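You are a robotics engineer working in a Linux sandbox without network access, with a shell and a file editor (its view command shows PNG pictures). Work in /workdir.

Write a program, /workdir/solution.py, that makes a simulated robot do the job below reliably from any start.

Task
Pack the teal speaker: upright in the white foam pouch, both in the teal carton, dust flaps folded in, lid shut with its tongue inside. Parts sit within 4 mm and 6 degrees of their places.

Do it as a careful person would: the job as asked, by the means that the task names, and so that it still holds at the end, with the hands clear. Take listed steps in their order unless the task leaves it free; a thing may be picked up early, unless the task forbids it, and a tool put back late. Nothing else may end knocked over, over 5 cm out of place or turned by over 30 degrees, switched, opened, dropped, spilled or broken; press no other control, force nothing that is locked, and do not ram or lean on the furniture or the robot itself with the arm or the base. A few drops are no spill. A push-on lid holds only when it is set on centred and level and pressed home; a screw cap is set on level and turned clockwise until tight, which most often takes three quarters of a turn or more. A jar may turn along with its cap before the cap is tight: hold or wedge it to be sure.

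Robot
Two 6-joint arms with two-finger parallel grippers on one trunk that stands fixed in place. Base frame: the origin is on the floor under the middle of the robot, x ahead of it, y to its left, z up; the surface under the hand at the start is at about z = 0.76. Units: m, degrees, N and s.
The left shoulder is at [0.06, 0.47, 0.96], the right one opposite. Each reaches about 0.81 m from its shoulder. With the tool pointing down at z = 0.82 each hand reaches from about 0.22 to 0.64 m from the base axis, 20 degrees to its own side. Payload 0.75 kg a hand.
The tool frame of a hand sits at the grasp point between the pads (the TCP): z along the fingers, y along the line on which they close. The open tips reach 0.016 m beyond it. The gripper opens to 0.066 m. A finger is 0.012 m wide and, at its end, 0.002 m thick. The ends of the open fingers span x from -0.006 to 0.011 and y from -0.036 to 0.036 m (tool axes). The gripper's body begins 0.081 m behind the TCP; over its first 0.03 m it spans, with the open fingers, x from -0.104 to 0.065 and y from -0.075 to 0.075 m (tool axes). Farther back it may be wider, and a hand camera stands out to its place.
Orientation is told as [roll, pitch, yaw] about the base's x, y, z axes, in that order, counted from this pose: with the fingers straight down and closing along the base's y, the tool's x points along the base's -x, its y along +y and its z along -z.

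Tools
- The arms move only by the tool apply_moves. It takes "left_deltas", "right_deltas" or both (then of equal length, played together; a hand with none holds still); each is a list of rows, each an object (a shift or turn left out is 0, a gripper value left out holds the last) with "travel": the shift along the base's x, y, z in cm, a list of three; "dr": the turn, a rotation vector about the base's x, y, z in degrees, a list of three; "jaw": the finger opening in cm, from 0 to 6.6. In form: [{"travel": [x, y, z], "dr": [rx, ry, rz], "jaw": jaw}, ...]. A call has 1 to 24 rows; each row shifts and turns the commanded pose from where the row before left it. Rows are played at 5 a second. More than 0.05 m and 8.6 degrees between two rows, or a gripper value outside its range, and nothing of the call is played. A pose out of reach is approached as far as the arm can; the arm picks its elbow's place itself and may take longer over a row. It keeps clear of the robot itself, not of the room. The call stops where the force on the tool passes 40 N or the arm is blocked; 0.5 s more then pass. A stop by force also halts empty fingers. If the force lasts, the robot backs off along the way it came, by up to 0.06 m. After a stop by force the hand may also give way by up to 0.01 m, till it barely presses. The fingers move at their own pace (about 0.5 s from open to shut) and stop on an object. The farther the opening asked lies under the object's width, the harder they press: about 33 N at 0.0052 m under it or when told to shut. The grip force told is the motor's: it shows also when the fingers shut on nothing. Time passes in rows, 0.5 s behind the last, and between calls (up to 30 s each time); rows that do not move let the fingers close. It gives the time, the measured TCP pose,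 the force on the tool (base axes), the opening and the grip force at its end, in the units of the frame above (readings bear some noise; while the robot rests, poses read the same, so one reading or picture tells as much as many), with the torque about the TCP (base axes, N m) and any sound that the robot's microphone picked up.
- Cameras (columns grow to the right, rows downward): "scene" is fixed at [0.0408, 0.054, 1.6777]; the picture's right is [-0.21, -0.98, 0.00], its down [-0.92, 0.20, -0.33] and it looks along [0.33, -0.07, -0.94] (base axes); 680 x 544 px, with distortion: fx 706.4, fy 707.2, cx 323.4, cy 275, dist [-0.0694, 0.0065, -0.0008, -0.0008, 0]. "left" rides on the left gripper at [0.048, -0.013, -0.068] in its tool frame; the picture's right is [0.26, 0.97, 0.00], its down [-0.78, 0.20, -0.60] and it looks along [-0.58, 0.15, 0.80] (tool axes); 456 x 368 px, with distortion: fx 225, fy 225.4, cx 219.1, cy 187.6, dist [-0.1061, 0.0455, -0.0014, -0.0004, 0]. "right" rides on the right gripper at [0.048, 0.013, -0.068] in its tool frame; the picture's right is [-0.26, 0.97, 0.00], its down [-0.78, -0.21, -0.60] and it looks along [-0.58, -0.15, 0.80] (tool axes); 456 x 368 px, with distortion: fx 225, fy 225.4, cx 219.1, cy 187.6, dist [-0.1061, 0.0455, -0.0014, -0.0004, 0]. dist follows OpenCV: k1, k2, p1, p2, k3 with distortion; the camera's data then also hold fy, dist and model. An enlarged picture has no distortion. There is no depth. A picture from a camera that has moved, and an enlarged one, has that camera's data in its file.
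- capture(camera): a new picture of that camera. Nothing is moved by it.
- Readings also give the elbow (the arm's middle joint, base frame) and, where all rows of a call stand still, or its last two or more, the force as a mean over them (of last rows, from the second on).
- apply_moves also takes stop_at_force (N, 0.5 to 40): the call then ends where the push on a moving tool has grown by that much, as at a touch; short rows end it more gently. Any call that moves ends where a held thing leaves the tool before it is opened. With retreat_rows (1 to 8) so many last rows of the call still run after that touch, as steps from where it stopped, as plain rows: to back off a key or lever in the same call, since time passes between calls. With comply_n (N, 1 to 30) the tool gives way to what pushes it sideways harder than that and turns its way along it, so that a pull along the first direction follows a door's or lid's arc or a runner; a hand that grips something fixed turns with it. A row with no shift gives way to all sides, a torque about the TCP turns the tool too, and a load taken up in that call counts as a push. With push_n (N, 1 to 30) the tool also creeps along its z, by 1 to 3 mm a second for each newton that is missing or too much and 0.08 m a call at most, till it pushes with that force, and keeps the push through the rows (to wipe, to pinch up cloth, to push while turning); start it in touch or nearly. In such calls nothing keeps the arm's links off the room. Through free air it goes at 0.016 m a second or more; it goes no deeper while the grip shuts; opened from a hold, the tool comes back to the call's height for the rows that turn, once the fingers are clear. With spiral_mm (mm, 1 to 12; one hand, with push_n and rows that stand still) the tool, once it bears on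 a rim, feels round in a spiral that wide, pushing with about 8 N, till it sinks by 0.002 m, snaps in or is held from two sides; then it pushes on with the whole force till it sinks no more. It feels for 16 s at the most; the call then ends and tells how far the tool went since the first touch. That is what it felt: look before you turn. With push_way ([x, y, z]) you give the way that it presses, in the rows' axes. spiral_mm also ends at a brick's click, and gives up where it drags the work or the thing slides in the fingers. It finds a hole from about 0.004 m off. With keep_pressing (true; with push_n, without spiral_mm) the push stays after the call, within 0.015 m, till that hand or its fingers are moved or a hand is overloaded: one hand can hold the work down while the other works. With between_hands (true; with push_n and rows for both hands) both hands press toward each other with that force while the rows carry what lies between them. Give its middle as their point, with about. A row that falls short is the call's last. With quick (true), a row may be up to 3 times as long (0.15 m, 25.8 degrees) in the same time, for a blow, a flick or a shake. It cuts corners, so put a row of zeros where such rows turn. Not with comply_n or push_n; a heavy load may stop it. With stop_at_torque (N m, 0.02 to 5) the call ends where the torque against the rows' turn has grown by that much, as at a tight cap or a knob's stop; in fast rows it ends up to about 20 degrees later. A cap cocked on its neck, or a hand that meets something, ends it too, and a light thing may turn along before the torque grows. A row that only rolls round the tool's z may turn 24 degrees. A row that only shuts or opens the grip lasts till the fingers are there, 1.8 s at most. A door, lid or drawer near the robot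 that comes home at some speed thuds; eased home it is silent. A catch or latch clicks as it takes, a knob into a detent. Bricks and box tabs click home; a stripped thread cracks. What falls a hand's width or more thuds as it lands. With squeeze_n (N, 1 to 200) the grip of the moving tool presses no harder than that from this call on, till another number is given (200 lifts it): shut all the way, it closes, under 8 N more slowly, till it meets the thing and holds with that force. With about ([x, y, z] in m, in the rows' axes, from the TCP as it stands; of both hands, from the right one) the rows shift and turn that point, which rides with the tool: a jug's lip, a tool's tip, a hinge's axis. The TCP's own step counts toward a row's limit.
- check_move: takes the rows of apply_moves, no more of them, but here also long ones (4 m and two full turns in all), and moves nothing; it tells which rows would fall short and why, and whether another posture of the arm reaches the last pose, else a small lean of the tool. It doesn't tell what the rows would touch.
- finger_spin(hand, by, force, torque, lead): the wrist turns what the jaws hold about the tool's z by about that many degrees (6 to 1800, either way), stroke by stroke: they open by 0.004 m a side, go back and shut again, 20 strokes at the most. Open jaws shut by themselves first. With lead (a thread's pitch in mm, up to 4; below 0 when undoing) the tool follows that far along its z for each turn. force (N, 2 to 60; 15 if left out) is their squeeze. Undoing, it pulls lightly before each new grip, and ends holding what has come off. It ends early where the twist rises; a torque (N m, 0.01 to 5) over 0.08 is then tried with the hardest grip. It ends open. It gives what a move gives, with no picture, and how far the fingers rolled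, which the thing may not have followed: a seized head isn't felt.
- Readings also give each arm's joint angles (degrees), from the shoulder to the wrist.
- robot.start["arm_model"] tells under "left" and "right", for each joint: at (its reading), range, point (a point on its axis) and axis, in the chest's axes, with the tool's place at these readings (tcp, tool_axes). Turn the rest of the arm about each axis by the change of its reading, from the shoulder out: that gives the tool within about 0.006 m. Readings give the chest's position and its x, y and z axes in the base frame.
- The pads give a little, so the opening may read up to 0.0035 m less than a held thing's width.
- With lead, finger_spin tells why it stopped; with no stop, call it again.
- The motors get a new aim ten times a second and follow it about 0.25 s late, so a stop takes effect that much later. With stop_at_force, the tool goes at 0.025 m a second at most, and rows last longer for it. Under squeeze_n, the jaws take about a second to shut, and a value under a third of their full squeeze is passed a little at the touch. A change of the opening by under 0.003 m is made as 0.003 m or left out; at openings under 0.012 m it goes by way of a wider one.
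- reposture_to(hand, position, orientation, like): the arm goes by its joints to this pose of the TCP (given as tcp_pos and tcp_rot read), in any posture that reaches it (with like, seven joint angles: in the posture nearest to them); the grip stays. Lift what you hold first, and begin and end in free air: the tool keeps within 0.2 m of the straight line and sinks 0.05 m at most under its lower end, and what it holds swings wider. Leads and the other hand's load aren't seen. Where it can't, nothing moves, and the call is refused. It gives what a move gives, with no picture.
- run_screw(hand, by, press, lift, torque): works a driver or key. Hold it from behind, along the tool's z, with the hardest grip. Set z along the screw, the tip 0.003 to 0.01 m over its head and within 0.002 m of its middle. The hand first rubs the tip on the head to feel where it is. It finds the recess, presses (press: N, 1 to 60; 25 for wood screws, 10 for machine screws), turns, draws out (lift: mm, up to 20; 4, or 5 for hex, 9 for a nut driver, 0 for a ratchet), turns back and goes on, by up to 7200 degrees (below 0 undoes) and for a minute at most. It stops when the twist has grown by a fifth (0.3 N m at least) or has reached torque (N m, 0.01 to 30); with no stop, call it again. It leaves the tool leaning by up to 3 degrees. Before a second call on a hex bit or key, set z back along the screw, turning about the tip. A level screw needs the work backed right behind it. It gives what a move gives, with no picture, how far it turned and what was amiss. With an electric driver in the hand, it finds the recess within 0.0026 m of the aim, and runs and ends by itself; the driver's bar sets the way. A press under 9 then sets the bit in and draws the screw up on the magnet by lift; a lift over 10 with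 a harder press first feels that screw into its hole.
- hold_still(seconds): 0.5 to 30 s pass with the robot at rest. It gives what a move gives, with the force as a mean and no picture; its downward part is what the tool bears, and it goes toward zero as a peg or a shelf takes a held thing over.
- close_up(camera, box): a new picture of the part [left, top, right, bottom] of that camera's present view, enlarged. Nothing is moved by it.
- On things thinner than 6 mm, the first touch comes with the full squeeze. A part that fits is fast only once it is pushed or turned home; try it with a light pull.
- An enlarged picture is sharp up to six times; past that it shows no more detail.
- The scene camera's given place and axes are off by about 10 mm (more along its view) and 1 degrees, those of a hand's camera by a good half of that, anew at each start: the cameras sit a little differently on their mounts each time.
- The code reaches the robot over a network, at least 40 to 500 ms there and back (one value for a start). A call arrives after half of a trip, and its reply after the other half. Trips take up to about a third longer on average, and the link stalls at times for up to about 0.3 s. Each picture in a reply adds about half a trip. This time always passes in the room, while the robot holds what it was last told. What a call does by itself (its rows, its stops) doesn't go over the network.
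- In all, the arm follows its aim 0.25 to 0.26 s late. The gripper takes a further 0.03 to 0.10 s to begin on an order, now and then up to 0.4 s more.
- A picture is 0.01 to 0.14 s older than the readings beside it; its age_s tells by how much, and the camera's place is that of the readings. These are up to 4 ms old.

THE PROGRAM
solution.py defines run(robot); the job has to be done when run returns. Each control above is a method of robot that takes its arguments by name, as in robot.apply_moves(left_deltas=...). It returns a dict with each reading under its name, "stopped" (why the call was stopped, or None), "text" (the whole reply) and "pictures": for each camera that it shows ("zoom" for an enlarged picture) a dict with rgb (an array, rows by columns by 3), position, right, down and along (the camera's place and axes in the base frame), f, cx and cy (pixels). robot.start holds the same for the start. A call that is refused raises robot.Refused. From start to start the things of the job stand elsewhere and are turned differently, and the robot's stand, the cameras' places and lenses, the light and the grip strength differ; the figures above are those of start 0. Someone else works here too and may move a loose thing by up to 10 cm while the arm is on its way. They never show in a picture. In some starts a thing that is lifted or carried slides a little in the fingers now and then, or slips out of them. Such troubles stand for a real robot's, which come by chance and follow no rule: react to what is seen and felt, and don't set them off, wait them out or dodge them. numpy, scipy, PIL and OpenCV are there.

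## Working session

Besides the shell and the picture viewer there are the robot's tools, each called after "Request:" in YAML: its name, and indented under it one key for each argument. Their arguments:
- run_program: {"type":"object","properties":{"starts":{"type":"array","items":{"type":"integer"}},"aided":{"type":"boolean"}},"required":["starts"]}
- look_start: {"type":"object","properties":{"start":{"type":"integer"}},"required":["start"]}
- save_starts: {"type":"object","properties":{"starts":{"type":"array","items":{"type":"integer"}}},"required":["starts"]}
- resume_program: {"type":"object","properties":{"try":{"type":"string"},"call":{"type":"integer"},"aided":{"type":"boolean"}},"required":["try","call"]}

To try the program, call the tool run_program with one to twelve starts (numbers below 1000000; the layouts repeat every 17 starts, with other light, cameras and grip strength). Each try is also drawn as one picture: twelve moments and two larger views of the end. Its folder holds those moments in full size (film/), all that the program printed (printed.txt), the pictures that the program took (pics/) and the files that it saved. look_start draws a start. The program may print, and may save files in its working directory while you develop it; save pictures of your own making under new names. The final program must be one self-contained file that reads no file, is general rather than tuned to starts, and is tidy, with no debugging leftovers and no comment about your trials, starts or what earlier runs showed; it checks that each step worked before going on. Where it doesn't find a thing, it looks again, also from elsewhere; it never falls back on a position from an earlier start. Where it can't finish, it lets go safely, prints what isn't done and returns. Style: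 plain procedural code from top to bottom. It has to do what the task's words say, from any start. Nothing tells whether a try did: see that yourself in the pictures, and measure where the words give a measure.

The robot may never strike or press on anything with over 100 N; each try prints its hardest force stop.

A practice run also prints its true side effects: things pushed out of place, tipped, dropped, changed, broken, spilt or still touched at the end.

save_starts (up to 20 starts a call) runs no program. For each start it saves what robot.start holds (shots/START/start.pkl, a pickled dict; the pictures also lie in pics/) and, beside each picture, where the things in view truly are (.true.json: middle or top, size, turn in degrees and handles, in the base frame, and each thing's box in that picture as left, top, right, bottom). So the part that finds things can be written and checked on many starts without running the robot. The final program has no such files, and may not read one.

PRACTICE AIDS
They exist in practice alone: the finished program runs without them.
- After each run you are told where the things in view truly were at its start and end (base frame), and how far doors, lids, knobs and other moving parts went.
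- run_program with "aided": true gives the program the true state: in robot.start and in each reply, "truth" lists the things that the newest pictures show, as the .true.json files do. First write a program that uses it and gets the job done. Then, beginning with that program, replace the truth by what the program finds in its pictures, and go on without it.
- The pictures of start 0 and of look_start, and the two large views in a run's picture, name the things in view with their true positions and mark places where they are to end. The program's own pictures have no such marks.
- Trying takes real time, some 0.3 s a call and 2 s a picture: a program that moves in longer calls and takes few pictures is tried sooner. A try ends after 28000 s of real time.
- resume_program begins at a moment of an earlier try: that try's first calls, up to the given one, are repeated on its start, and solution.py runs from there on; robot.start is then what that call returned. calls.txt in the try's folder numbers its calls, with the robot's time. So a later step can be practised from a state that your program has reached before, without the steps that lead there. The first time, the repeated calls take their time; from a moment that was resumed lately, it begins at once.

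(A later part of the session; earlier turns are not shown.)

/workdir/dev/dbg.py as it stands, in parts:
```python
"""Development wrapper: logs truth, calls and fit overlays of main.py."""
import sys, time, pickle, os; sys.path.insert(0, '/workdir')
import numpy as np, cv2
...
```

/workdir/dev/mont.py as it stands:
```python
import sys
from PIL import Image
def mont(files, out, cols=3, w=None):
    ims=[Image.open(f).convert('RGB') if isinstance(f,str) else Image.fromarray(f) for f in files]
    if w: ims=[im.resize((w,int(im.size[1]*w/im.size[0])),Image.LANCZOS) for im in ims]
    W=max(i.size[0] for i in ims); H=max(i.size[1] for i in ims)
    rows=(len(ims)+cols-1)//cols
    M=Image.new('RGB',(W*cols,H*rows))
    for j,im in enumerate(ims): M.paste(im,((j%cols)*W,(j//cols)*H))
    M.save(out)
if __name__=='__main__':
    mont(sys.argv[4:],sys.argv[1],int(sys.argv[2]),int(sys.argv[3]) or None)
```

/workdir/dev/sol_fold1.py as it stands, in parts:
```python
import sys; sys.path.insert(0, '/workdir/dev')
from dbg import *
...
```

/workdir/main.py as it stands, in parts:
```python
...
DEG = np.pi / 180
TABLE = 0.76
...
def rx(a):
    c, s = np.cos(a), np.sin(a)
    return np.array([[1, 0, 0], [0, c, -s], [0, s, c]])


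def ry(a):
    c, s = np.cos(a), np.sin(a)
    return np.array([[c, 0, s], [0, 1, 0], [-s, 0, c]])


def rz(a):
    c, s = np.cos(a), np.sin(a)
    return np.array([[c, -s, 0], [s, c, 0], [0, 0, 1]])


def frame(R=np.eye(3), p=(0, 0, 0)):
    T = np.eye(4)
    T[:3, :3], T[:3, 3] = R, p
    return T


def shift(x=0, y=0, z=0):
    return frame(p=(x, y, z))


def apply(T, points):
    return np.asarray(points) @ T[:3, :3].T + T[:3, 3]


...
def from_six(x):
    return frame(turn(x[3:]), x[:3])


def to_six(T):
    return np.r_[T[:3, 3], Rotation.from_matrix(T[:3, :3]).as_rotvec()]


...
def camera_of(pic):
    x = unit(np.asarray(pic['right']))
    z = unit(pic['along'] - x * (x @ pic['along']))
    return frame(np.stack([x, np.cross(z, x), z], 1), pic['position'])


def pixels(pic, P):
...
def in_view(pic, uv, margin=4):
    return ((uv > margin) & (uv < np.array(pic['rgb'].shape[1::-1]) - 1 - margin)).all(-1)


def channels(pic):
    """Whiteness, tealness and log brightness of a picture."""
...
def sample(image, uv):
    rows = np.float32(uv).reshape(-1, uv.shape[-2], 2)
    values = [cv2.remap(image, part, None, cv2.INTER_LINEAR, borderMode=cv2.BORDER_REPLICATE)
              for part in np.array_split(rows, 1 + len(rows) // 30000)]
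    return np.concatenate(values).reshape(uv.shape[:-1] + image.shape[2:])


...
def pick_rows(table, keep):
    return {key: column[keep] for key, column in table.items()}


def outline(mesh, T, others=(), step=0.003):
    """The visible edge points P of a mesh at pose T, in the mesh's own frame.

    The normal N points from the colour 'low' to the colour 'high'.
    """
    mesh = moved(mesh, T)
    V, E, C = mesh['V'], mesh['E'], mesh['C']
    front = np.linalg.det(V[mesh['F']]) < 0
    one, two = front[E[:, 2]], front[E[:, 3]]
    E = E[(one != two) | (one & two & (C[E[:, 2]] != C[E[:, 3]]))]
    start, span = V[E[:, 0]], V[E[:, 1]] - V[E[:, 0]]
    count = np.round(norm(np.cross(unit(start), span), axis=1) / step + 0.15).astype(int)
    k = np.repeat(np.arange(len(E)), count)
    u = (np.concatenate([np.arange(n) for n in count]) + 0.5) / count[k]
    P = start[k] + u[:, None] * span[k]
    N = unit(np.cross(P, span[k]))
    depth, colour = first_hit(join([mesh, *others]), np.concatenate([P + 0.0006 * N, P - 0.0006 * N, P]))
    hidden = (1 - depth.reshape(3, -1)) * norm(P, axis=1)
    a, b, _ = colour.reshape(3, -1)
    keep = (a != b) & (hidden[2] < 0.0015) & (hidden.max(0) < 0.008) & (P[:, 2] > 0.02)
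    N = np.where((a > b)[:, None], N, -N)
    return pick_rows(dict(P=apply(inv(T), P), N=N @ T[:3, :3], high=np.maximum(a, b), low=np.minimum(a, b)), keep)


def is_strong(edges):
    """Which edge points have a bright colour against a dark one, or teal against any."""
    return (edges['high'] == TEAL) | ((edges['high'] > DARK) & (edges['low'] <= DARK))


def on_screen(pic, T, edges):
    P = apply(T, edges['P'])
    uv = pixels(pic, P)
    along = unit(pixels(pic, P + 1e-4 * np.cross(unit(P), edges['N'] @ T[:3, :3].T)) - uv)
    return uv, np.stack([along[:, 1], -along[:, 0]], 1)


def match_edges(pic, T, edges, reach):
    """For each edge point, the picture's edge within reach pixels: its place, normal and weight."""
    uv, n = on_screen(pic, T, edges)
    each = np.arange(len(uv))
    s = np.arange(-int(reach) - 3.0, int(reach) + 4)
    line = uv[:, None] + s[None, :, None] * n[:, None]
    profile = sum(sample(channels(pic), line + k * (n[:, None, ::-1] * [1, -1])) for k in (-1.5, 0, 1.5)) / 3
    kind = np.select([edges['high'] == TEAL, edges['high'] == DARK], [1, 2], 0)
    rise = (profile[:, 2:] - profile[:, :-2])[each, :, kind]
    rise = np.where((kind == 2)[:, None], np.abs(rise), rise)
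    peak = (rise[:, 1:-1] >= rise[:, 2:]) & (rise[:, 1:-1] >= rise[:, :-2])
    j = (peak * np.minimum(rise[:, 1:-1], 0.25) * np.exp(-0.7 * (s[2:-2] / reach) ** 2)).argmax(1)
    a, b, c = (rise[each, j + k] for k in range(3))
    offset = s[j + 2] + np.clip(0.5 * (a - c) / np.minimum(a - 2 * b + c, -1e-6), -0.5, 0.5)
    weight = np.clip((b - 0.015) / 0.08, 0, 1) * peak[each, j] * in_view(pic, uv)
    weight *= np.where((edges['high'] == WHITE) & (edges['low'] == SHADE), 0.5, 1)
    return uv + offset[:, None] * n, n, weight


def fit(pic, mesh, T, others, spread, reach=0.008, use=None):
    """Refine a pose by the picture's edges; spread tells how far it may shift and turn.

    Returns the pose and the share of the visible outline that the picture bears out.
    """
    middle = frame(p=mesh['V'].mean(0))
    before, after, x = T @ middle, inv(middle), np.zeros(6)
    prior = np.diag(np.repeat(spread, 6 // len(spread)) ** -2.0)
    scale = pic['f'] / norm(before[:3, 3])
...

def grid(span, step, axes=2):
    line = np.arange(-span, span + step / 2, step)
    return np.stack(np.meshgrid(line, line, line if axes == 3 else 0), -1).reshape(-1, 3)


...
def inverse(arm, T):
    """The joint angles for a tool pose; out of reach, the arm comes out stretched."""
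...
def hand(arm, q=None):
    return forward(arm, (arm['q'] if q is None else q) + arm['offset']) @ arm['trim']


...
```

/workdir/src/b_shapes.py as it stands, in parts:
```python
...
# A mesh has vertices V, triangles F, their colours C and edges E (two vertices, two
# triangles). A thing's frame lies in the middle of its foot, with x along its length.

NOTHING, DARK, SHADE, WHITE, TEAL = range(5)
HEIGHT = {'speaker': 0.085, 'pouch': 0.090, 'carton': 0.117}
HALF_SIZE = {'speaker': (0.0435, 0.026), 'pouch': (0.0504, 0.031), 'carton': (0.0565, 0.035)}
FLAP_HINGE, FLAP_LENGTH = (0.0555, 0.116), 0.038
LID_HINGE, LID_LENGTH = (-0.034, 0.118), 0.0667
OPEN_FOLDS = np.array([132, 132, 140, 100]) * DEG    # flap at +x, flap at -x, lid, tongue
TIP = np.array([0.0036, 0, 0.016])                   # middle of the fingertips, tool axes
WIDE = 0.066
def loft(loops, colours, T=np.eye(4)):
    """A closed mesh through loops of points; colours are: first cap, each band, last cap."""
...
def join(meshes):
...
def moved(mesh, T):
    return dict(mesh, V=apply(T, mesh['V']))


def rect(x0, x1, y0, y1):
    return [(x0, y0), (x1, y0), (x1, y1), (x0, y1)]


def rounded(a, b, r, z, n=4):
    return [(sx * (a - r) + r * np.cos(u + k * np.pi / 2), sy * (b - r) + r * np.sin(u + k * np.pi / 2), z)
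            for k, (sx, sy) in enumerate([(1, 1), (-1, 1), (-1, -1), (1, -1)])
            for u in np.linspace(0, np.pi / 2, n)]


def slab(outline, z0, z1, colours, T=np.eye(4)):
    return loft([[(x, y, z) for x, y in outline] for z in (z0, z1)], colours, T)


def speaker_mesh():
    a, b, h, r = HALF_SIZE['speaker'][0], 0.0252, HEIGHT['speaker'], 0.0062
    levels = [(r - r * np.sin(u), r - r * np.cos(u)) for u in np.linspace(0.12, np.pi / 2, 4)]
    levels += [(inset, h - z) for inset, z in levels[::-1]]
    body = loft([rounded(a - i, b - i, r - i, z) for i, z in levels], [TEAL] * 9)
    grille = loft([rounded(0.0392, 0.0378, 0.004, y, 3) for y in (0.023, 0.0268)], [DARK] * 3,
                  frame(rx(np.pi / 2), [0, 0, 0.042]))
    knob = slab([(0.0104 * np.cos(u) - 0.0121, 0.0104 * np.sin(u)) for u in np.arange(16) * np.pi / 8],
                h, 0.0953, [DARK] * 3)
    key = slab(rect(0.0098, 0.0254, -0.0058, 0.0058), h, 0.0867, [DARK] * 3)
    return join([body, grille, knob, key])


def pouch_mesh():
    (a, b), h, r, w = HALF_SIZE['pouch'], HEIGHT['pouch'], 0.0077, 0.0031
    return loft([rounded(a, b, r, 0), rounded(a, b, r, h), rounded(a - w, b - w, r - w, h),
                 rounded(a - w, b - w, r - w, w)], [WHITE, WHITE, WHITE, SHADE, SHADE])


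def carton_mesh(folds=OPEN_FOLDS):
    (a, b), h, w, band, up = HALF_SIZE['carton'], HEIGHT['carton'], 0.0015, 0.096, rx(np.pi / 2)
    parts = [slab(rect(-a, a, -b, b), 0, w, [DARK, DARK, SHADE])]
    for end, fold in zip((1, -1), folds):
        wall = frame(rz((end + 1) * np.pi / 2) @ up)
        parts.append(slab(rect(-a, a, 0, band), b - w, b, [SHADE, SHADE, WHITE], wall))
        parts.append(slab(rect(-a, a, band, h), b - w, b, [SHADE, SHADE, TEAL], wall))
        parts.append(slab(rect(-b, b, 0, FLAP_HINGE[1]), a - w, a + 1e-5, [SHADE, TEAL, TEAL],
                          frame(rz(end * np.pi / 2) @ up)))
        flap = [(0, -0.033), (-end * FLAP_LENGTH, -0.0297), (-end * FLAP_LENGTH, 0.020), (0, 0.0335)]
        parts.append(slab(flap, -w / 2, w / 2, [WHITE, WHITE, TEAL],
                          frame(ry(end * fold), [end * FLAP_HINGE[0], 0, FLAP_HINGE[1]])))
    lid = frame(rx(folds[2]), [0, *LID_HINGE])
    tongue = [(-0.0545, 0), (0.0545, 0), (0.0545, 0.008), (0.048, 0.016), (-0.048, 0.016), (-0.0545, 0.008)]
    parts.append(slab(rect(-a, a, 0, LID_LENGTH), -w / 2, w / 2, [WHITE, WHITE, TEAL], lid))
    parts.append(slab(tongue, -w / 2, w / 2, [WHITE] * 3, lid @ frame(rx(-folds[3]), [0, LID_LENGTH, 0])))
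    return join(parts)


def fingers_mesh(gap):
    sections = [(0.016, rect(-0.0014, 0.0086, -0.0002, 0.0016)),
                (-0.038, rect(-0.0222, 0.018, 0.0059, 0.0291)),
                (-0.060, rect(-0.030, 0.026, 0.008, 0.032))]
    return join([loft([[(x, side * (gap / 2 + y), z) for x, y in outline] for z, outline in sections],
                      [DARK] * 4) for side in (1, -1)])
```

View /tmp/m.png

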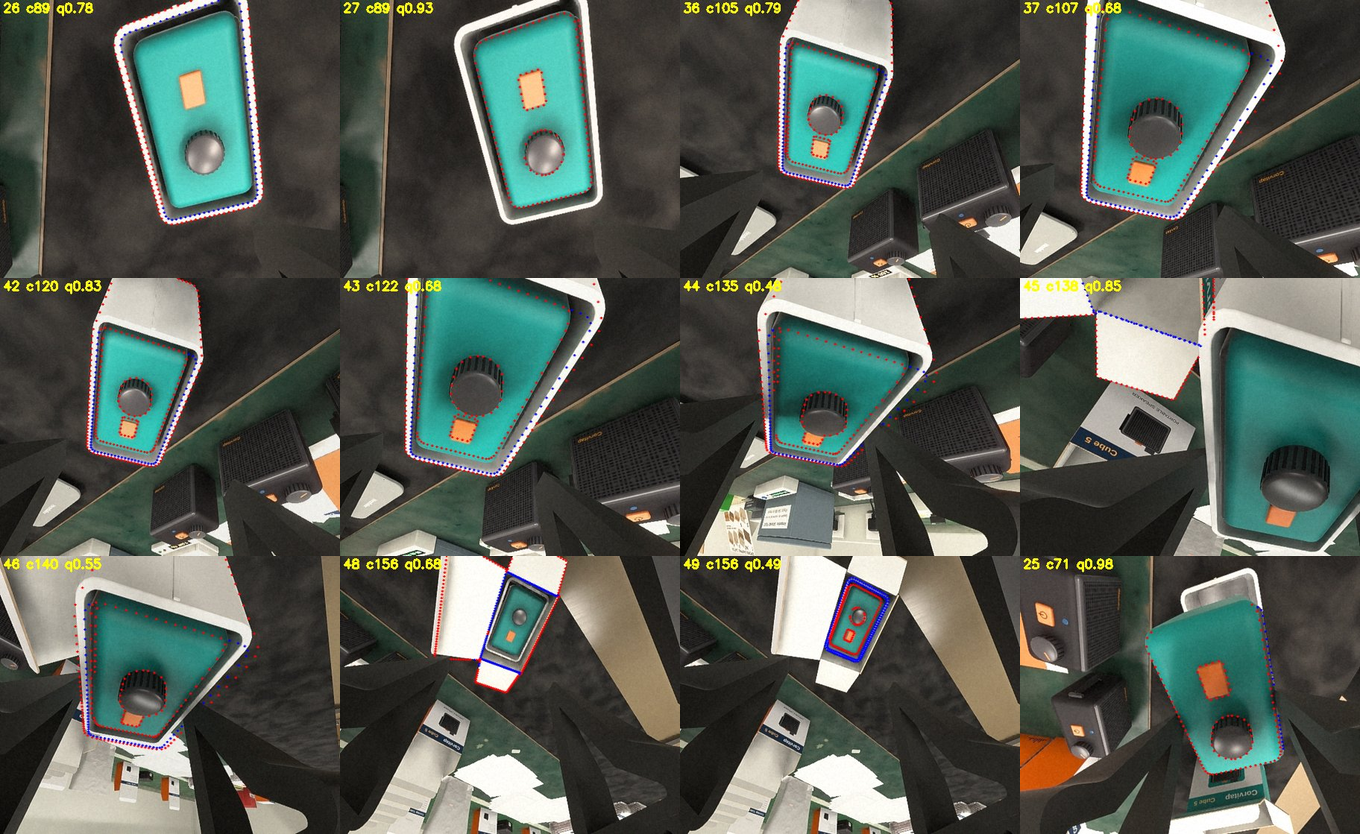

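```bash
cd /workdir; cp -r src /workdir/dev/src_old; cp main.py dev/main_old.py
python3 - <<'E'
import re
p='/workdir/src/b_shapes.py'; s=open(p).read()
s=s.replace("NOTHING, DARK, SHADE, WHITE, TEAL = range(5)","NOTHING, DARK, SHADE, TEAL, WHITE = range(5)")
s=s.replace("""# triangles). A thing's frame lies in the middle of its foot, with x along its length.
""","""# triangles). A thing's frame lies in the middle of its foot, with x along its length.
# Its 'form' holds what can change in its shape: the carton's folds, the foam's width.
""")
s=s.replace("def speaker_mesh():","def speaker_mesh(form=()):")
s=s.replace("""def pouch_mesh():
    (a, b), h, r, w = HALF_SIZE['pouch'], HEIGHT['pouch'], 0.0077, 0.0031
    return loft([rounded(a, b, r, 0), rounded(a, b, r, h), rounded(a - w, b - w, r - w, h),
                 rounded(a - w, b - w, r - w, w)], [WHITE, WHITE, WHITE, SHADE, SHADE])
""","""def pouch_mesh(form):
    (a, b), h, r, w = HALF_SIZE['pouch'], HEIGHT['pouch'], 0.0077, 0.0031
    return loft([rounded(a, b, r, 0), rounded(a, b, r, h), rounded(a - w, b - w, r - w, h),
                 rounded(a - w, b - w, r - w, w)], [WHITE, WHITE, WHITE, SHADE, SHADE], np.diag([1, *form, 1, 1]))
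""")
s=s.replace("def carton_mesh(folds=OPEN_FOLDS):","def carton_mesh(folds):")
s=s.replace("def fingers_mesh(gap):","def fingers_mesh(form):").replace("side * (gap / 2 + y)","side * (form[0] / 2 + y)")
open(p,'w').write(s)

p='/workdir/src/c_vision.py'; s=open(p).read()
s=s.replace("""    The normal N points from the colour 'low' to the colour 'high'.
""","""    Each lies at the share u between two vertices. The normal N points from the colour 'low' to
    the colour 'high'.
""")
s=s.replace("""    return pick_rows(dict(P=apply(inv(T), P), N=N @ T[:3, :3], high=np.maximum(a, b), low=np.minimum(a, b)), keep)
""","""    return pick_rows(dict(P=apply(inv(T), P), N=N @ T[:3, :3], high=np.maximum(a, b), low=np.minimum(a, b),
                          ends=E[k, :2], u=u[:, None]), keep)
""")
s=s.replace("""    return (edges['high'] == TEAL) | ((edges['high'] > DARK) & (edges['low'] <= DARK))
""","""    high, low = edges['high'], edges['low']
    return (high == TEAL) | (low == TEAL) | ((high > DARK) & (low <= DARK))
""")
a=s.index("def fit("); b=s.index("def grid(")
s=s[:a]+'''def fit(pic, build, T, form, others, spread, reach=0.008, use=None):
    """Refine a pose and a form by the picture's edges; spread tells how far each may change.

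    Returns both, and the share of the visible outline that the picture bears out.
    """
    middle = frame(p=build(form)['V'].mean(0))
    before, after, x = T @ middle, inv(middle), np.r_[np.zeros(6), form]
    start, prior = x, np.diag(np.asarray(spread) ** -2.0)
    scale = pic['f'] / norm(before[:3, 3])
    for width in np.geomspace(reach, 0.0008, 7):
        width = max(width * scale, 2.5)
        mesh = build(form)
        edges = outline(mesh, T, others)
        edges = pick_rows(edges, use(edges) if use else edges['high'] > DARK)
        if len(edges['P']) < 10:
            return T, form, 0
        goal, n, weight = match_edges(pic, T, edges, width)
        bends = np.zeros((*edges['P'].shape, len(form)))
        for k, change in enumerate(np.eye(len(form))):
            slope = ((build(form + 1e-4 * change)['V'] - mesh['V']) / 1e-4)[edges['ends']]
            bends[..., k] = slope[:, 0] + edges['u'] * (slope[:, 1] - slope[:, 0])

        def miss(x):
            P = apply(before @ from_six(x[:6]) @ after, edges['P'] + bends @ (x[6:] - form))
            return ((pixels(pic, P) - goal) * n).sum(1)

        for part in (0.6, 0.4, 0.3, 0.25):
            r = miss(x)
            J = np.stack([miss(x + 1e-5 * v) - r for v in np.eye(len(x))], 1) / 1e-5
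            w = weight / (1 + (r / (part * width)) ** 2) ** 2 / (0.6 * width) ** 2
            x = x - np.linalg.solve(J.T @ (J * w[:, None]) + prior, J.T @ (w * r) + prior @ (x - start))
        good = (np.abs(miss(x)) < max(1.5, 0.0008 * scale)) & (weight > 0.2)
        T, form = before @ from_six(x[:6]) @ after, x[6:]
    counted = in_view(pic, goal) & (True if use else is_strong(edges))
    return T, form, (good & counted).sum() / max(counted.sum(), 30)


def support(pic, mesh, T, others, shifts):
    """How well the picture shows each strong edge point in view, from -1 to 1, for each shift."""
    edges = outline(mesh, T, others, step=0.006)
    edges = pick_rows(edges, is_strong(edges))
    if len(edges['P']) < 10:
        return np.zeros((len(shifts), 1))
    across = on_screen(pic, T, edges)[1] * max(1.5, 0.0025 * pic['f'] / norm(T[:3, 3]))
    uv = pixels(pic, apply(T, edges['P'])[None] + shifts[:, None])
    rise = sample(channels(pic), uv + across) - sample(channels(pic), uv - across)
    rise = np.where(edges['high'] == TEAL, rise[..., 1], rise[..., 0]) * in_view(pic, uv)
    return np.clip(rise / 0.25, -1, 1)


def search(pic, mesh, T, shifts, yaws, others=()):
    """The best of some shifts and turns about the pose T, as (score, pose)."""
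    found = []
    for yaw in yaws:
        score = support(pic, mesh, T @ frame(rz(yaw)), others, shifts @ T[:3, :3].T).mean(1)
        found.append((score.max(), T @ frame(rz(yaw), shifts[score.argmax()])))
    return max(found, key=lambda entry: entry[0])


def search_folds(pic, T, folds, others):
    """Try all angles of each of the carton's folds in turn, and keep the best."""
    def score(trial):
        shown = support(pic, carton_mesh(trial), T, others, np.zeros((1, 3)))
        return (shown - 0.3 * (shown != 0)).sum() - 3 * min(norm(trial - folds), 0.5)

    for part, most in ((2, 160), (3, 110), (0, 140), (1, 140)):
        trials = np.tile(folds, (most // 4 + 1, 1))
        trials[:, part] = np.arange(len(trials)) * 4 * DEG
        folds = max([folds, *trials], key=score)
    return folds


'''+s[b:]
open(p,'w').write(s)
E
cat src/a_base.py src/b_shapes.py src/c_vision.py src/d_arm.py > /tmp/vis_only.py
cat > dev/off.py <<'E'
"""Offline picture tests."""
import sys, json, pickle, glob; sys.path[:0] = ['/workdir', '/workdir/dev']
import numpy as np, cv2
from PIL import Image
from main import *
from mont import mont
np.set_printoptions(precision=2, suppress=True, linewidth=200)
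def load(path):
    d = json.load(open(path.replace('.png', '.json'))); d = {k: np.array(v) if isinstance(v, list) else v for k, v in d.items()}
    d['rgb'] = np.array(Image.open(path).convert('RGB')); return d
def view_of(arm, pic):
    arm['q'] = inverse(arm, camera_of(pic) @ inv(arm['given'])); return hand(arm) @ arm['mount']
def six(T): x = to_six(T); return np.r_[x[:3]*1000, x[3:]/DEG]
def draw(pic, mesh, T, others, text='', k=1):
    e = outline(mesh, T, others); img = cv2.resize(pic['rgb'], None, fx=k, fy=k, interpolation=cv2.INTER_CUBIC)
    for p, s in zip(pixels(pic, apply(T, e['P'])), is_strong(e)):
        if np.abs(p).max() < 3000: cv2.circle(img, tuple(np.round(((p+0.5)*k-0.5)*16).astype(int)), 16, (255, 0, 0) if s else (0, 0, 255), -1, cv2.LINE_AA, 4)
    cv2.putText(img, text, (4, 16), 0, 0.5, (255, 255, 0), 2); return img
E
cp /tmp/vis_only.py main.py
cat > /tmp/t.py <<'E'
import sys; sys.path.insert(0,'/workdir/dev')
from off import *
R='/workdir/runs/012_start5/'
arms,things,area,truth=pickle.load(open(R+'ck_156.pkl','rb')); L,Rr=arms
ims=[]
P=frame(rz(-61*DEG),[.448,-.081,TABLE])
for n,arm,off,gap in (('112',Rr,(-2,0),.066),('145',Rr,(-2,0),.066),('131',L,(-11,-5),.066),('134',L,(-11,-5),.066),('149',L,(-11,-5),.066),('151',L,(-11,-5),.066)):
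    pic=load(R+f'pics/{n}_zoom.png'); view=view_of(arm,pic); others=[moved(fingers_mesh([gap]),inv(arm['mount']))]
    T=inv(view)@shift(off[0]/1000,off[1]/1000)@P
    s,T=search(pic,pouch_mesh([1]),T,grid(.012,.002),np.linspace(-6,6,5)*DEG,others)
    for sp in (1e-4,0.03):
        U,f,q=fit(pic,pouch_mesh,T,np.array([1.]),others,[.03]*3+[.1]*3+[sp])
        print(n,round(s,2),f,round(q,2),six(inv(P@shift(z=.09))@view@U@shift(z=.09)))
    ims.append(draw(pic,pouch_mesh(f),U,others,f'{n} {q:.2f}'))
mont(ims,'/tmp/m.png',3)
E
python3 /tmp/t.py
```

```text
112 0.89 [1.] 1.0 [-0.73 -2.13 -0.16  0.14  0.11  0.42]
112 0.89 [1.] 1.0 [-0.74 -2.13  0.08  0.14 -0.13  0.42]
145 1.0 [1.] 1.0 [-0.72 -2.67 -0.46 -0.23 -0.19  0.42]
145 1.0 [1.] 1.0 [-0.7  -2.69 -0.41 -0.07 -0.12  0.43]
131 0.78 [1.] 1.0 [ -1.62 -13.74   1.33   0.18  -0.85  -0.75]
131 0.78 [1.] 1.0 [ -1.68 -13.74   1.43   0.16  -0.81  -0.75]
134 0.66 [1.] 1.0 [ -1.16 -13.53   1.03  -0.01  -0.94  -0.72]
134 0.66 [1.] 1.0 [ -1.26 -13.58   1.22   0.05  -0.82  -0.71]
149 0.8 [1.] 1.0 [ -1.71 -13.63   1.26   0.05  -0.82  -0.73]
149 0.8 [1.] 1.0 [ -1.78 -13.64   1.37   0.06  -0.8   -0.73]
151 0.66 [1.] 1.0 [ -1.55 -13.46   0.81   0.02  -0.92  -0.73]
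151 0.66 [1.] 1.0 [ -1.67 -13.5    1.04   0.09  -0.78  -0.72]
```

```bash
cd /workdir; cat > /tmp/t.py <<'E'
import sys, time; sys.path.insert(0,'/workdir/dev')
from off import *
R='/workdir/runs/012_start5/'
arms,things,area,truth=pickle.load(open(R+'ck_156.pkl','rb')); L,Rr=arms
ims=[]
hold=L['hold']
for n in ('165','171'):
    pic=load(R+f'pics/{n}_zoom.png'); view=view_of(L,pic); others=[moved(fingers_mesh([.0566]),inv(L['mount']))]
    U,f,q=fit(pic,pouch_mesh,inv(L['mount'])@hold,np.array([.92]),others,[.01]*3+[.05]*3+[.03],.005)
    print(n,f,round(q,2),six(inv(hold@shift(z=.08))@L['mount']@U@shift(z=.08)),apply(inv(L['mount']@U),TIP)*1000,six(view@U))
    ims.append(draw(pic,pouch_mesh(f),U,others,f'{n} {q:.2f}'))
def carton(path,arm,C,folds,gap,doubt=.01,extra=[],true=None,free=True):
    pic=load(path); view=view_of(arm,pic); others=[moved(fingers_mesh([gap]),inv(arm['mount']))]+extra
    t0=time.time(); folds=np.array(folds)*DEG
    s,T=search(pic,carton_mesh(folds),inv(view)@C,grid(doubt,.002),np.linspace(-3,3,3)*DEG,others)
    f0=search_folds(pic,T,folds,others)
    U,f,q=fit(pic,carton_mesh,T,f0,others,([.03]*3+[.1]*3 if free else [.01,.01,.003,.01,.01,.05])+[.05]*4)
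    print(path[-14:],round(s,2),'coarse',(f0/DEG).round(),'fine',(f/DEG).round(1),'true',true,round(q,2),six(inv(C@shift(z=.117))@view@U@shift(z=.117)).round(1),'tip',(apply(inv(arm['mount']@U),TIP)*1000).round(1),round(time.time()-t0,1))
    ims.append(draw(pic,carton_mesh(f),U,others,f'{path[-14:]} {q:.2f}'))
C=frame(rz(32*DEG),[.387,.140,TABLE])
for n in ('118','122','124','127','129'): carton(R+f'pics/{n}_zoom.png',L,C,[132,132,140,100],.066)
carton(R+'pics/188_zoom.png',L,frame(rz(25*DEG),[.347,.144,TABLE]),[132,132,140,100],.066)
R='/workdir/runs/020_start5/'; CL,CR=pickle.load(open(R+'poses.pkl','rb'))
arms,things,area,truth=pickle.load(open(R+'ck_215.pkl','rb')); L,Rr=arms
carton(R+'pics/203_zoom.png',L,CL,[132,132,140,100],.066)
R='/workdir/runs/030_start5/'
for n,tr in (('274',(25.5,62.5)),('278',(25.5,62.5)),('283',(27.1,74.2)),('299',(27.2,100.1)),('312',(18.1,110)),('320',(8.2,110)),('322',(7.9,93.5)),('343',(0,87.8))):
    carton(R+f'pics/{n}_left.png',L,CL,[4,4,22,55],0.0,true=tr,free=False)
mont(ims,'/tmp/m.png',4,380)
E
python3 /tmp/t.py
```

```text
165 [0.92] 1.0 [ 2.84  2.33 -1.42 -0.22 -0.65 -0.18] [-2.69 -0.15 82.17] [430.38 -84.21 780.73  -0.28  -0.11 118.08]
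171 [0.92] 0.71 [ 2.78  2.26 -1.58 -0.14 -0.65 -0.17] [-2.62 -0.08 82.33] [ 383.64  140.91  884.46    2.14    1.94 -148.53]
s/118_zoom.png 0.87 coarse [132. 128. 136.  88.] fine [131.3 130.3 137.3  88.1] true None 0.94 [-0.8 -1.2 -1.4 -0.7 -0.2 -1.1] tip [ -2.2  73.2 279.5] 0.5
s/122_zoom.png 0.93 coarse [132. 124. 144. 100.] fine [131.9 125.9 142.7 100. ] true None 0.96 [-0.5 -0.7 -0.4 -1.6 -0.3 -1. ] tip [ 33.6  -1.  248.7] 0.4
s/124_zoom.png 0.78 coarse [128. 132. 136.  96.] fine [130.  131.6 138.5  95.9] true None 0.88 [-0.1 -1.3 -1.  -0.5 -0.2 -1.1] tip [ -6.3 140.4 293.6] 0.5
s/127_zoom.png 0.78 coarse [132. 132. 140. 100.] fine [131.7 132.3 142.5  99.9] true None 0.98 [-0.2 -1.2 -0.9 -0.4 -0.1 -1. ] tip [-31.9  12.5 239.7] 0.5
s/129_zoom.png 0.76 coarse [136. 128. 140. 100.] fine [133.1 131.4 139.1 100. ] true None 0.95 [-0.5 -1.7 -1.5 -0.5 -0.5 -0.9] tip [ -5.5  28.5 249.4] 0.5
s/188_zoom.png 0.53 coarse [136. 136. 156. 100.] fine [134.3 136.  155.   99.9] true None 0.96 [ 0.4 -0.3 -0.6 -1.   0.4 -0.5] tip [ -0.1 -16.1 258.7] 0.5
s/203_zoom.png 0.76 coarse [132. 132. 156. 100.] fine [131.3 133.1 155.5 100. ] true None 0.98 [ 0.2  0.  -0.2 -1.   0.   0. ] tip [-30.7   6.5 253.3] 0.7
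s/274_left.png 0.72 coarse [ 4. 84. 28. 55.] fine [ 4.  84.  26.5 54.9] true (25.5, 62.5) 0.9 [-0.5  6.1  1.1 -0.3 -0.2  0.8] tip [ -1.3  59.9 148.2] 0.6
s/278_left.png 0.73 coarse [ 4.  8. 24. 60.] fine [ 4.   9.  25.7 60. ] true (25.5, 62.5) 0.91 [-0.1  5.4  1.1 -0.1 -0.2  0.8] tip [  1.1  40.6 133.8] 0.6
s/283_left.png 0.76 coarse [ 4.  8. 22. 55.] fine [ 4.   9.  21.4 55. ] true (27.1, 74.2) 0.84 [-0.2  5.3  1.2 -0.2 -0.2  0.8] tip [  1.5  37.  130.1] 0.5
s/299_left.png 0.73 coarse [ 4.  4. 28.  8.] fine [ 4.   4.1 28.8  7.9] true (27.2, 100.1) 0.88 [-0.4  5.1  0.9 -0.  -0.3  0.9] tip [  3.8  28.5 122.8] 0.4
s/312_left.png 0.73 coarse [ 4.  8. 24. 72.] fine [ 4.   8.8 25.  72. ] true (18.1, 110) 0.84 [-0.2  5.1  0.6 -0.1 -0.1  0.8] tip [  3.2  28.5 119.7] 0.5
s/320_left.png 0.74 coarse [ 4.  8. 24. 64.] fine [ 4.   8.9 24.6 64.1] true (8.2, 110) 0.84 [-0.3  4.9  0.8 -0.1 -0.2  0.9] tip [  2.8  28.9 118.9] 0.5
s/322_left.png 0.75 coarse [ 4.  8. 16. 84.] fine [ 4.   8.9 16.9 83.2] true (7.9, 93.5) 0.9 [-0.3  5.3  1.1 -0.1 -0.2  0.9] tip [  2.8  29.2 118.3] 0.4
s/343_left.png 0.7 coarse [ 8.  8. 28. 64.] fine [ 8.7  8.8 27.3 64. ] true (0, 87.8) 0.81 [-0.3  6.   1.3 -0.2 -0.1  0.9] tip [  0.6  46.4 129.3] 0.5
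```

View /tmp/m.png

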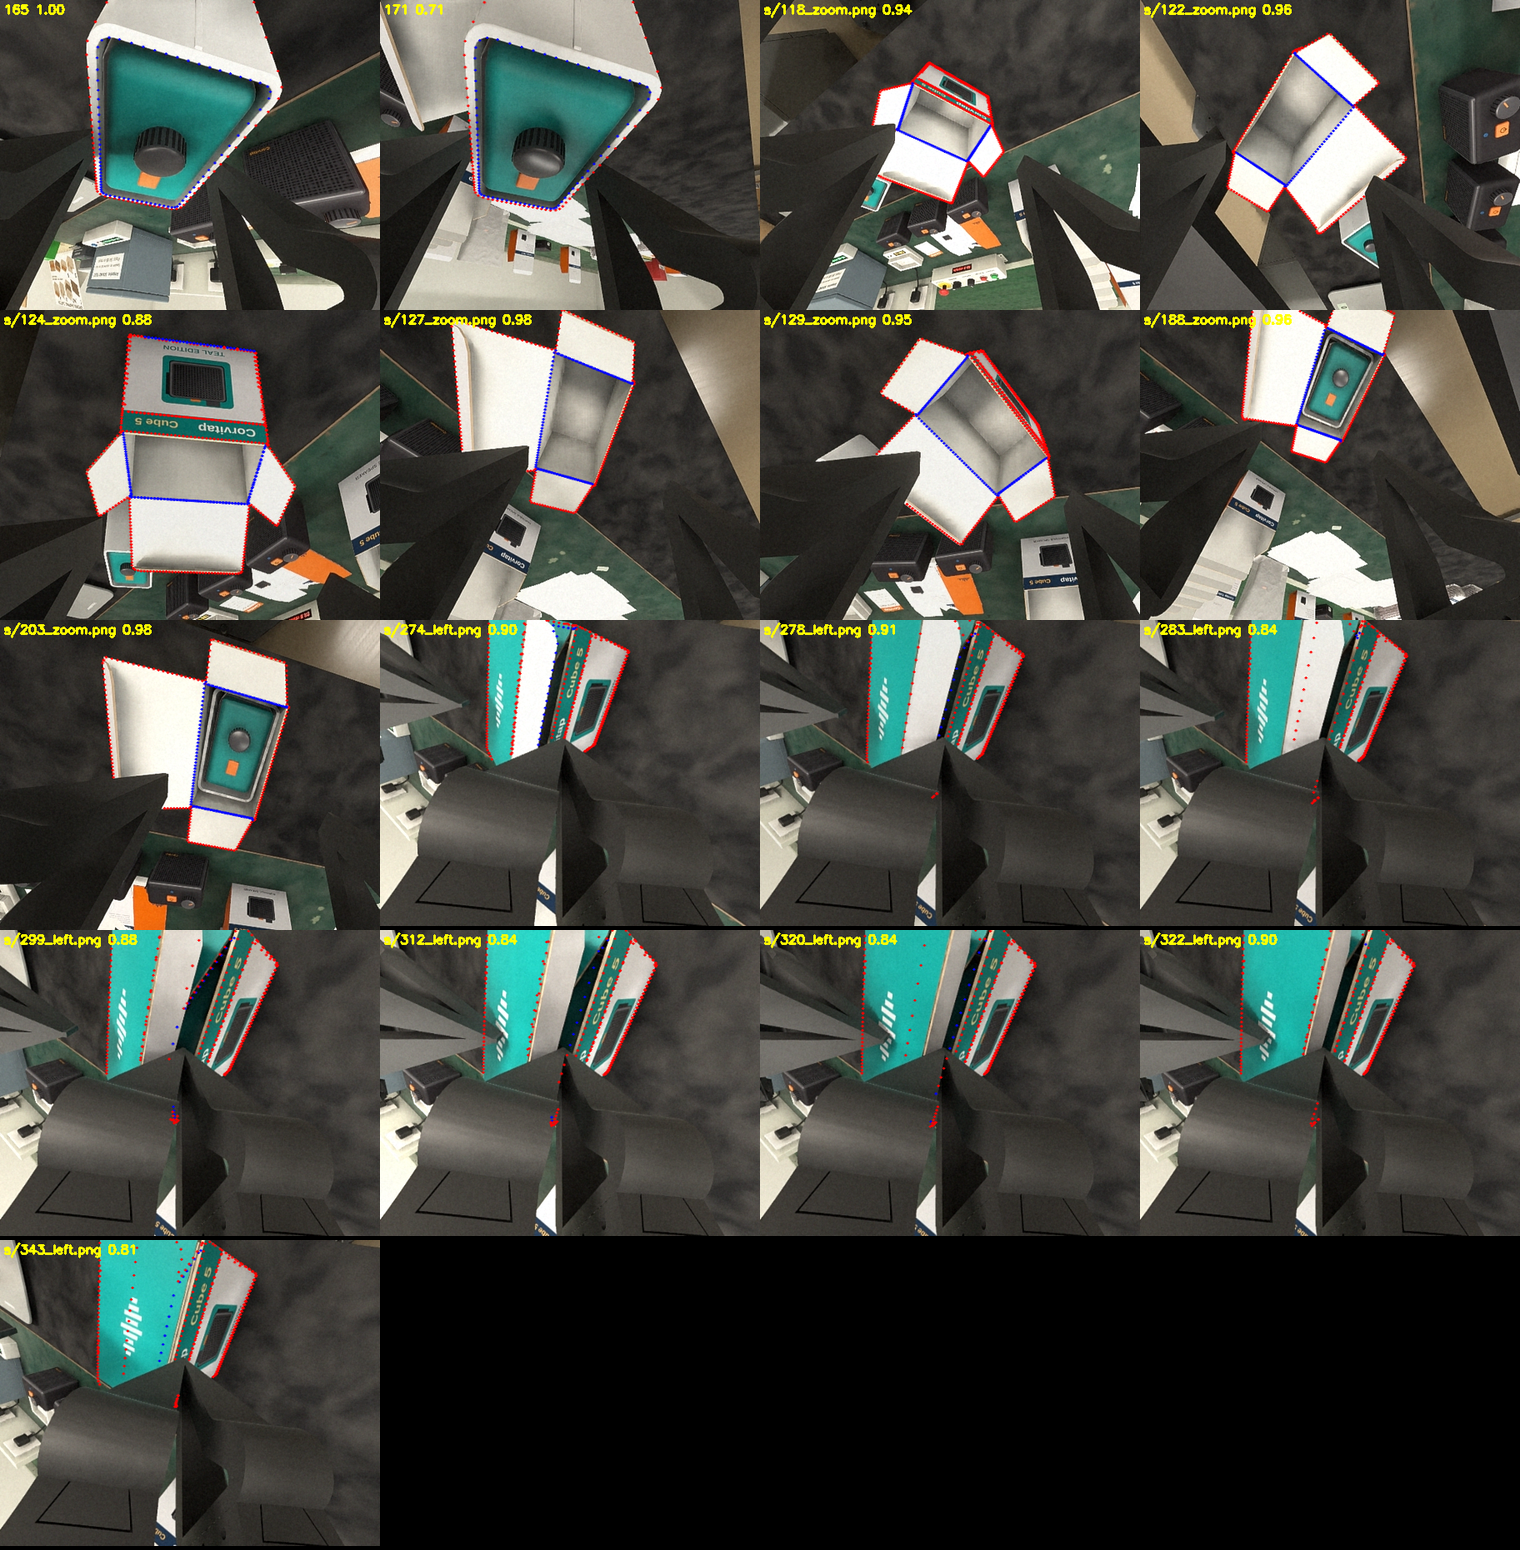

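```bash
cd /workdir; python3 - <<'E'
p='/workdir/src/b_shapes.py'; s=open(p).read()
a=s.index("def carton_mesh("); b=s.index("def fingers_mesh(")
s=s[:a]+'''def carton_parts(folds):
    """The two dust flaps, the lid, the tongue and the body; a lowered lid darkens what is under it."""
    (a, b), h, w, band, up = HALF_SIZE['carton'], HEIGHT['carton'], 0.0015, 0.096, rx(np.pi / 2)
    shade, teal, white = (SHADE, TEAL, WHITE) if folds[LID] > 60 * DEG else (DARK, DARK, DARK)
    flaps, body = [], [slab(rect(-a, a, -b, b), 0, w, [DARK, DARK, shade])]
    for end, fold in zip((1, -1), folds):
        wall = frame(rz((end + 1) * np.pi / 2) @ up)
        body.append(slab(rect(-a, a, 0, band), b - w, b, [shade, SHADE, WHITE], wall))
        body.append(slab(rect(-a, a, band, h), b - w, b, [shade, SHADE, TEAL], wall))
        body.append(slab(rect(-b, b, 0, FLAP_HINGE[1]), a - w, a + 1e-5, [shade, TEAL, TEAL],
                         frame(rz(end * np.pi / 2) @ up)))
        flap = [(0, -0.033), (-end * FLAP_LENGTH, -0.0297), (-end * FLAP_LENGTH, 0.020), (0, 0.0335)]
        flaps.append(slab(flap, -w / 2, w / 2, [white, white, teal],
                          frame(ry(end * fold), [end * FLAP_HINGE[0], 0, FLAP_HINGE[1]])))
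    hinge = frame(rx(folds[LID]), [0, *LID_HINGE])
    lid = slab(rect(-a, a, 0, LID_LENGTH), -w / 2, w / 2, [white, WHITE, TEAL], hinge)
    half = [(0.0545, 0), (0.0545, TONGUE_LENGTH / 2), (0.048, TONGUE_LENGTH)]
    tongue = slab(half + [(-x, y) for x, y in half[::-1]], -w / 2, w / 2, [white, WHITE, WHITE],
                  hinge @ frame(rx(-folds[TONGUE]), [0, LID_LENGTH, 0]))
    return [*flaps, lid, tongue, join(body)]


def carton_mesh(folds):
    return join(carton_parts(folds))


'''+s[b:]
s=s.replace("""LID_HINGE, LID_LENGTH = (-0.034, 0.118), 0.0667
OPEN_FOLDS = np.array([132, 132, 140, 100]) * DEG    # flap at +x, flap at -x, lid, tongue
""","""LID_HINGE, LID_LENGTH, TONGUE_LENGTH = (-0.034, 0.118), 0.0667, 0.016
FLAPS, LID, TONGUE = (0, 1), 2, 3                    # the folds: flap at +x, flap at -x, lid, tongue
OPEN_FOLDS = np.array([132, 132, 143, 100]) * DEG
""")
open(p,'w').write(s)
p='/workdir/src/c_vision.py'; s=open(p).read()
s=s.replace('''def on_screen(''','''def contrast(edges, rise):
    """The rise across each edge point in the channels that tell its two colours apart."""
    high, low = edges['high'][:, None], edges['low'][:, None]
    return np.select([high == TEAL, low == TEAL, high == DARK],
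                     [rise[..., 1], rise[..., 0] - rise[..., 1], np.abs(rise[..., 2])], rise[..., 0])


def on_screen(''')
s=s.replace("""    kind = np.select([edges['high'] == TEAL, edges['high'] == DARK], [1, 2], 0)
    rise = (profile[:, 2:] - profile[:, :-2])[each, :, kind]
    rise = np.where((kind == 2)[:, None], np.abs(rise), rise)
""","""    rise = contrast(edges, profile[:, 2:] - profile[:, :-2])
""")
s=s.replace("np.minimum(rise[:, 1:-1], 0.25)","np.minimum(rise[:, 1:-1], 0.25 + 0.1 * rise[:, 1:-1])")
a=s.index("def support("); b=s.index("def grid(")
s=s[:a]+'''def support(pic, mesh, T, others, shifts):
    """How well the picture shows each strong edge point in view, from -1 to 1, for each shift."""
    edges = outline(mesh, T, others, step=0.006)
    edges = pick_rows(edges, is_strong(edges))
    if len(edges['P']) < 4:
        return np.zeros((1, len(shifts)))
    across = on_screen(pic, T, edges)[1][:, None] * max(1.5, 0.0025 * pic['f'] / norm(T[:3, 3]))
    uv = pixels(pic, apply(T, edges['P'])[:, None] + shifts)
    rise = sample(channels(pic), uv + across) - sample(channels(pic), uv - across)
    return np.clip(contrast(edges, rise) / 0.25, -1, 1) * in_view(pic, uv)


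def search(pic, mesh, T, shifts, yaws, others=()):
    """The best of some shifts and turns about the pose T, as (score, pose)."""
    found = []
    for yaw in yaws:
        score = support(pic, mesh, T @ frame(rz(yaw)), others, shifts @ T[:3, :3].T).mean(0)
        found.append((score.max(), T @ frame(rz(yaw), shifts[score.argmax()])))
    return max(found, key=lambda entry: entry[0])


def search_folds(pic, T, folds, others):
    """Try all angles of each of the carton's folds in turn, and keep the best."""
    def score(trial):
        parts = carton_parts(trial)
        shown = support(pic, parts.pop(part), T, [*others, moved(join(parts), T)], np.zeros((1, 3)))
        return (shown - 0.35 * (shown != 0)).sum() - 4 * min(norm(trial - folds), 0.5)

    for part in (LID, TONGUE, *FLAPS):
        trials = np.tile(folds, (41, 1))
        trials[:, part] = np.linspace(0, OPEN_FOLDS[part] + 12 * DEG, len(trials))
        folds = max([folds, *trials], key=score)
    return folds


'''+s[b:]
open(p,'w').write(s)
E
cat src/a_base.py src/b_shapes.py src/c_vision.py src/d_arm.py > main.py; python3 /tmp/t.py | cut -c1-190
```

```text
165 [0.92] 1.0 [ 2.84  2.33 -1.42 -0.22 -0.65 -0.18] [-2.69 -0.15 82.17] [430.38 -84.21 780.73  -0.28  -0.11 118.08]
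171 [0.92] 0.71 [ 2.78  2.26 -1.58 -0.13 -0.65 -0.17] [-2.62 -0.08 82.33] [ 383.64  140.91  884.46    2.14    1.94 -148.53]
s/118_zoom.png 0.87 coarse [132. 130. 140.  92.] fine [130.6 130.9 140.4  91. ] true None 0.95 [-0.6 -1.1 -1.1 -0.7 -0.1 -1. ] tip [ -2.4  73.1 279.2] 0.4
s/122_zoom.png 0.93 coarse [132. 126. 143. 100.] fine [131.9 127.1 142.6  99.9] true None 0.96 [-0.5 -0.7 -0.4 -1.5 -0.4 -0.9] tip [ 33.7  -1.  248.6] 0.4
s/124_zoom.png 0.78 coarse [130. 132. 140.  92.] fine [130.3 131.4 139.7  94.3] true None 0.83 [-0.1 -1.1 -1.  -0.3 -0.3 -1. ] tip [ -5.8 140.9 293. ] 0.4
s/127_zoom.png 0.78 coarse [132. 130. 140. 101.] fine [131.7 132.2 142.4 100.7] true None 0.98 [-0.2 -1.2 -0.9 -0.4 -0.1 -1. ] tip [-31.9  12.5 239.7] 0.3
s/129_zoom.png 0.76 coarse [132. 133. 140. 101.] fine [131.6 131.8 139.5 100.8] true None 0.97 [-0.4 -1.6 -1.4 -0.5 -0.3 -1. ] tip [ -5.9  28.4 249.3] 0.4
s/188_zoom.png 0.55 coarse [133. 130. 155. 100.] fine [131.7 130.8 154.3  99.9] true None 0.97 [ 0.3 -0.3 -0.5 -0.7  0.2 -0.5] tip [  0.4 -15.3 258.6] 0.3
s/203_zoom.png 0.78 coarse [132. 132. 151. 100.] fine [131.4 133.  153.1  99.9] true None 0.98 [ 0.1 -0.  -0.1 -0.8  0.   0. ] tip [-30.7   6.8 253.2] 0.3
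s/274_left.png 0.68 coarse [ 4.  4. 27. 55.] fine [ 4.   4.  26.1 54.7] true (25.5, 62.5) 0.9 [-0.5  5.5  0.8 -0.1 -0.2  0.7] tip [ -1.4  60.6 148.3] 0.4
s/278_left.png 0.66 coarse [ 4.  4. 27. 55.] fine [ 4.   4.  26.4 54.9] true (25.5, 62.5) 0.87 [-0.1  5.3  1.  -0.1 -0.2  0.8] tip [  1.2  40.8 133.8] 0.3
s/283_left.png 0.75 coarse [ 4.  4. 27. 55.] fine [ 4.   4.  26.8 55. ] true (27.1, 74.2) 0.86 [-0.4  5.   1.  -0.1 -0.2  0.8] tip [  1.6  37.3 130.3] 0.4
s/299_left.png 0.72 coarse [ 4.  0.  0. 48.] fine [ 3.7  0.1  0.2 47.6] true (27.2, 100.1) 0.69 [-0.4  5.   1.  -0.  -0.3  0.9] tip [  3.8  28.6 122.6] 0.4
s/312_left.png 0.72 coarse [ 4.  0.  0. 55.] fine [ 3.4  0.9 -0.1 54.9] true (18.1, 110) 0.66 [-0.4  4.9  0.6 -0.  -0.3  0.9] tip [  3.4  28.7 119.7] 0.4
s/320_left.png 0.73 coarse [ 4.  0.  0. 55.] fine [ 3.9  0.  -0.4 55. ] true (8.2, 110) 0.73 [-0.3  5.   0.9 -0.1 -0.2  0.9] tip [  2.8  28.8 118.7] 0.4
s/322_left.png 0.74 coarse [ 4.  0.  0. 53.] fine [ 4.1  0.  -2.2 53.1] true (7.9, 93.5) 0.62 [-0.4  5.   1.1 -0.  -0.2  0.8] tip [  2.9  29.5 118.3] 0.4
s/343_left.png 0.53 coarse [ 4.  0.  0. 81.] fine [ 3.6  0.   1.9 81.8] true (0, 87.8) 0.86 [-0.3  6.   1.4 -0.2 -0.2  0.9] tip [  0.6  46.4 129.2] 0.4
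```

```bash
cd /workdir; cat > /tmp/t2.py <<'E'
import sys, time; sys.path.insert(0,'/workdir/dev')
from off import *
R='/workdir/runs/020_start5/'; CL,CR=pickle.load(open(R+'poses.pkl','rb'))
arms,things,area,truth=pickle.load(open(R+'ck_215.pkl','rb')); L,Rr=arms
R='/workdir/runs/030_start5/'; ims=[]
for n,tr in (('299',(27.2,100.1)),('322',(7.9,93.5)),('343',(0,87.8))):
    pic=load(R+f'pics/{n}_left.png'); view=view_of(L,pic); others=[moved(fingers_mesh([0]),inv(L['mount']))]
    T=inv(view)@CL@shift(0,.005,.001); f=np.array([4,4,*tr])*DEG
    T,f2,q=fit(pic,carton_mesh,T,f,others,[.01,.01,.003,.01,.01,.05]+[.05]*4); print(f2/DEG,q)
    ims.append(draw(pic,carton_mesh(f2),T,others,n,3)[:600,300:950])
    o=[]
    for a in range(0,40,4):
        parts=carton_parts(np.array([4,4,a,55])*DEG); sh=support(pic,parts.pop(2),T,[*others,moved(join(parts),T)],np.zeros((1,3)))
        o.append((a,int((sh!=0).sum()),round(float(sh.sum()),1)))
    print(o)
mont(ims,'/tmp/m.png',3,520)
E
python3 /tmp/t2.py
```

```text
[ 4.    4.   28.79 99.72] 0.8600823045267489
[(0, 31, 29.0), (4, 22, 14.9), (8, 20, 15.7), (12, 20, 15.8), (16, 20, 13.8), (20, 19, 15.1), (24, 19, 15.0), (28, 19, 19.0), (32, 20, 14.7), (36, 7, 2.2)]
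[ 4.    4.    7.89 93.5 ] 0.755868544600939
[(0, 27, 22.2), (4, 18, 9.6), (8, 18, 6.8), (12, 18, 10.5), (16, 17, 14.7), (20, 17, 11.0), (24, 17, 10.7), (28, 17, 8.9), (32, 17, 11.8), (36, 4, -0.1)]
[ 4.    4.    1.85 87.66] 0.859504132231405
[(0, 26, 25.0), (4, 26, 25.4), (8, 25, 17.4), (12, 24, 17.2), (16, 24, 17.2), (20, 25, 16.7), (24, 25, 13.6), (28, 24, 19.8), (32, 24, 16.9), (36, 7, -0.8)]
```

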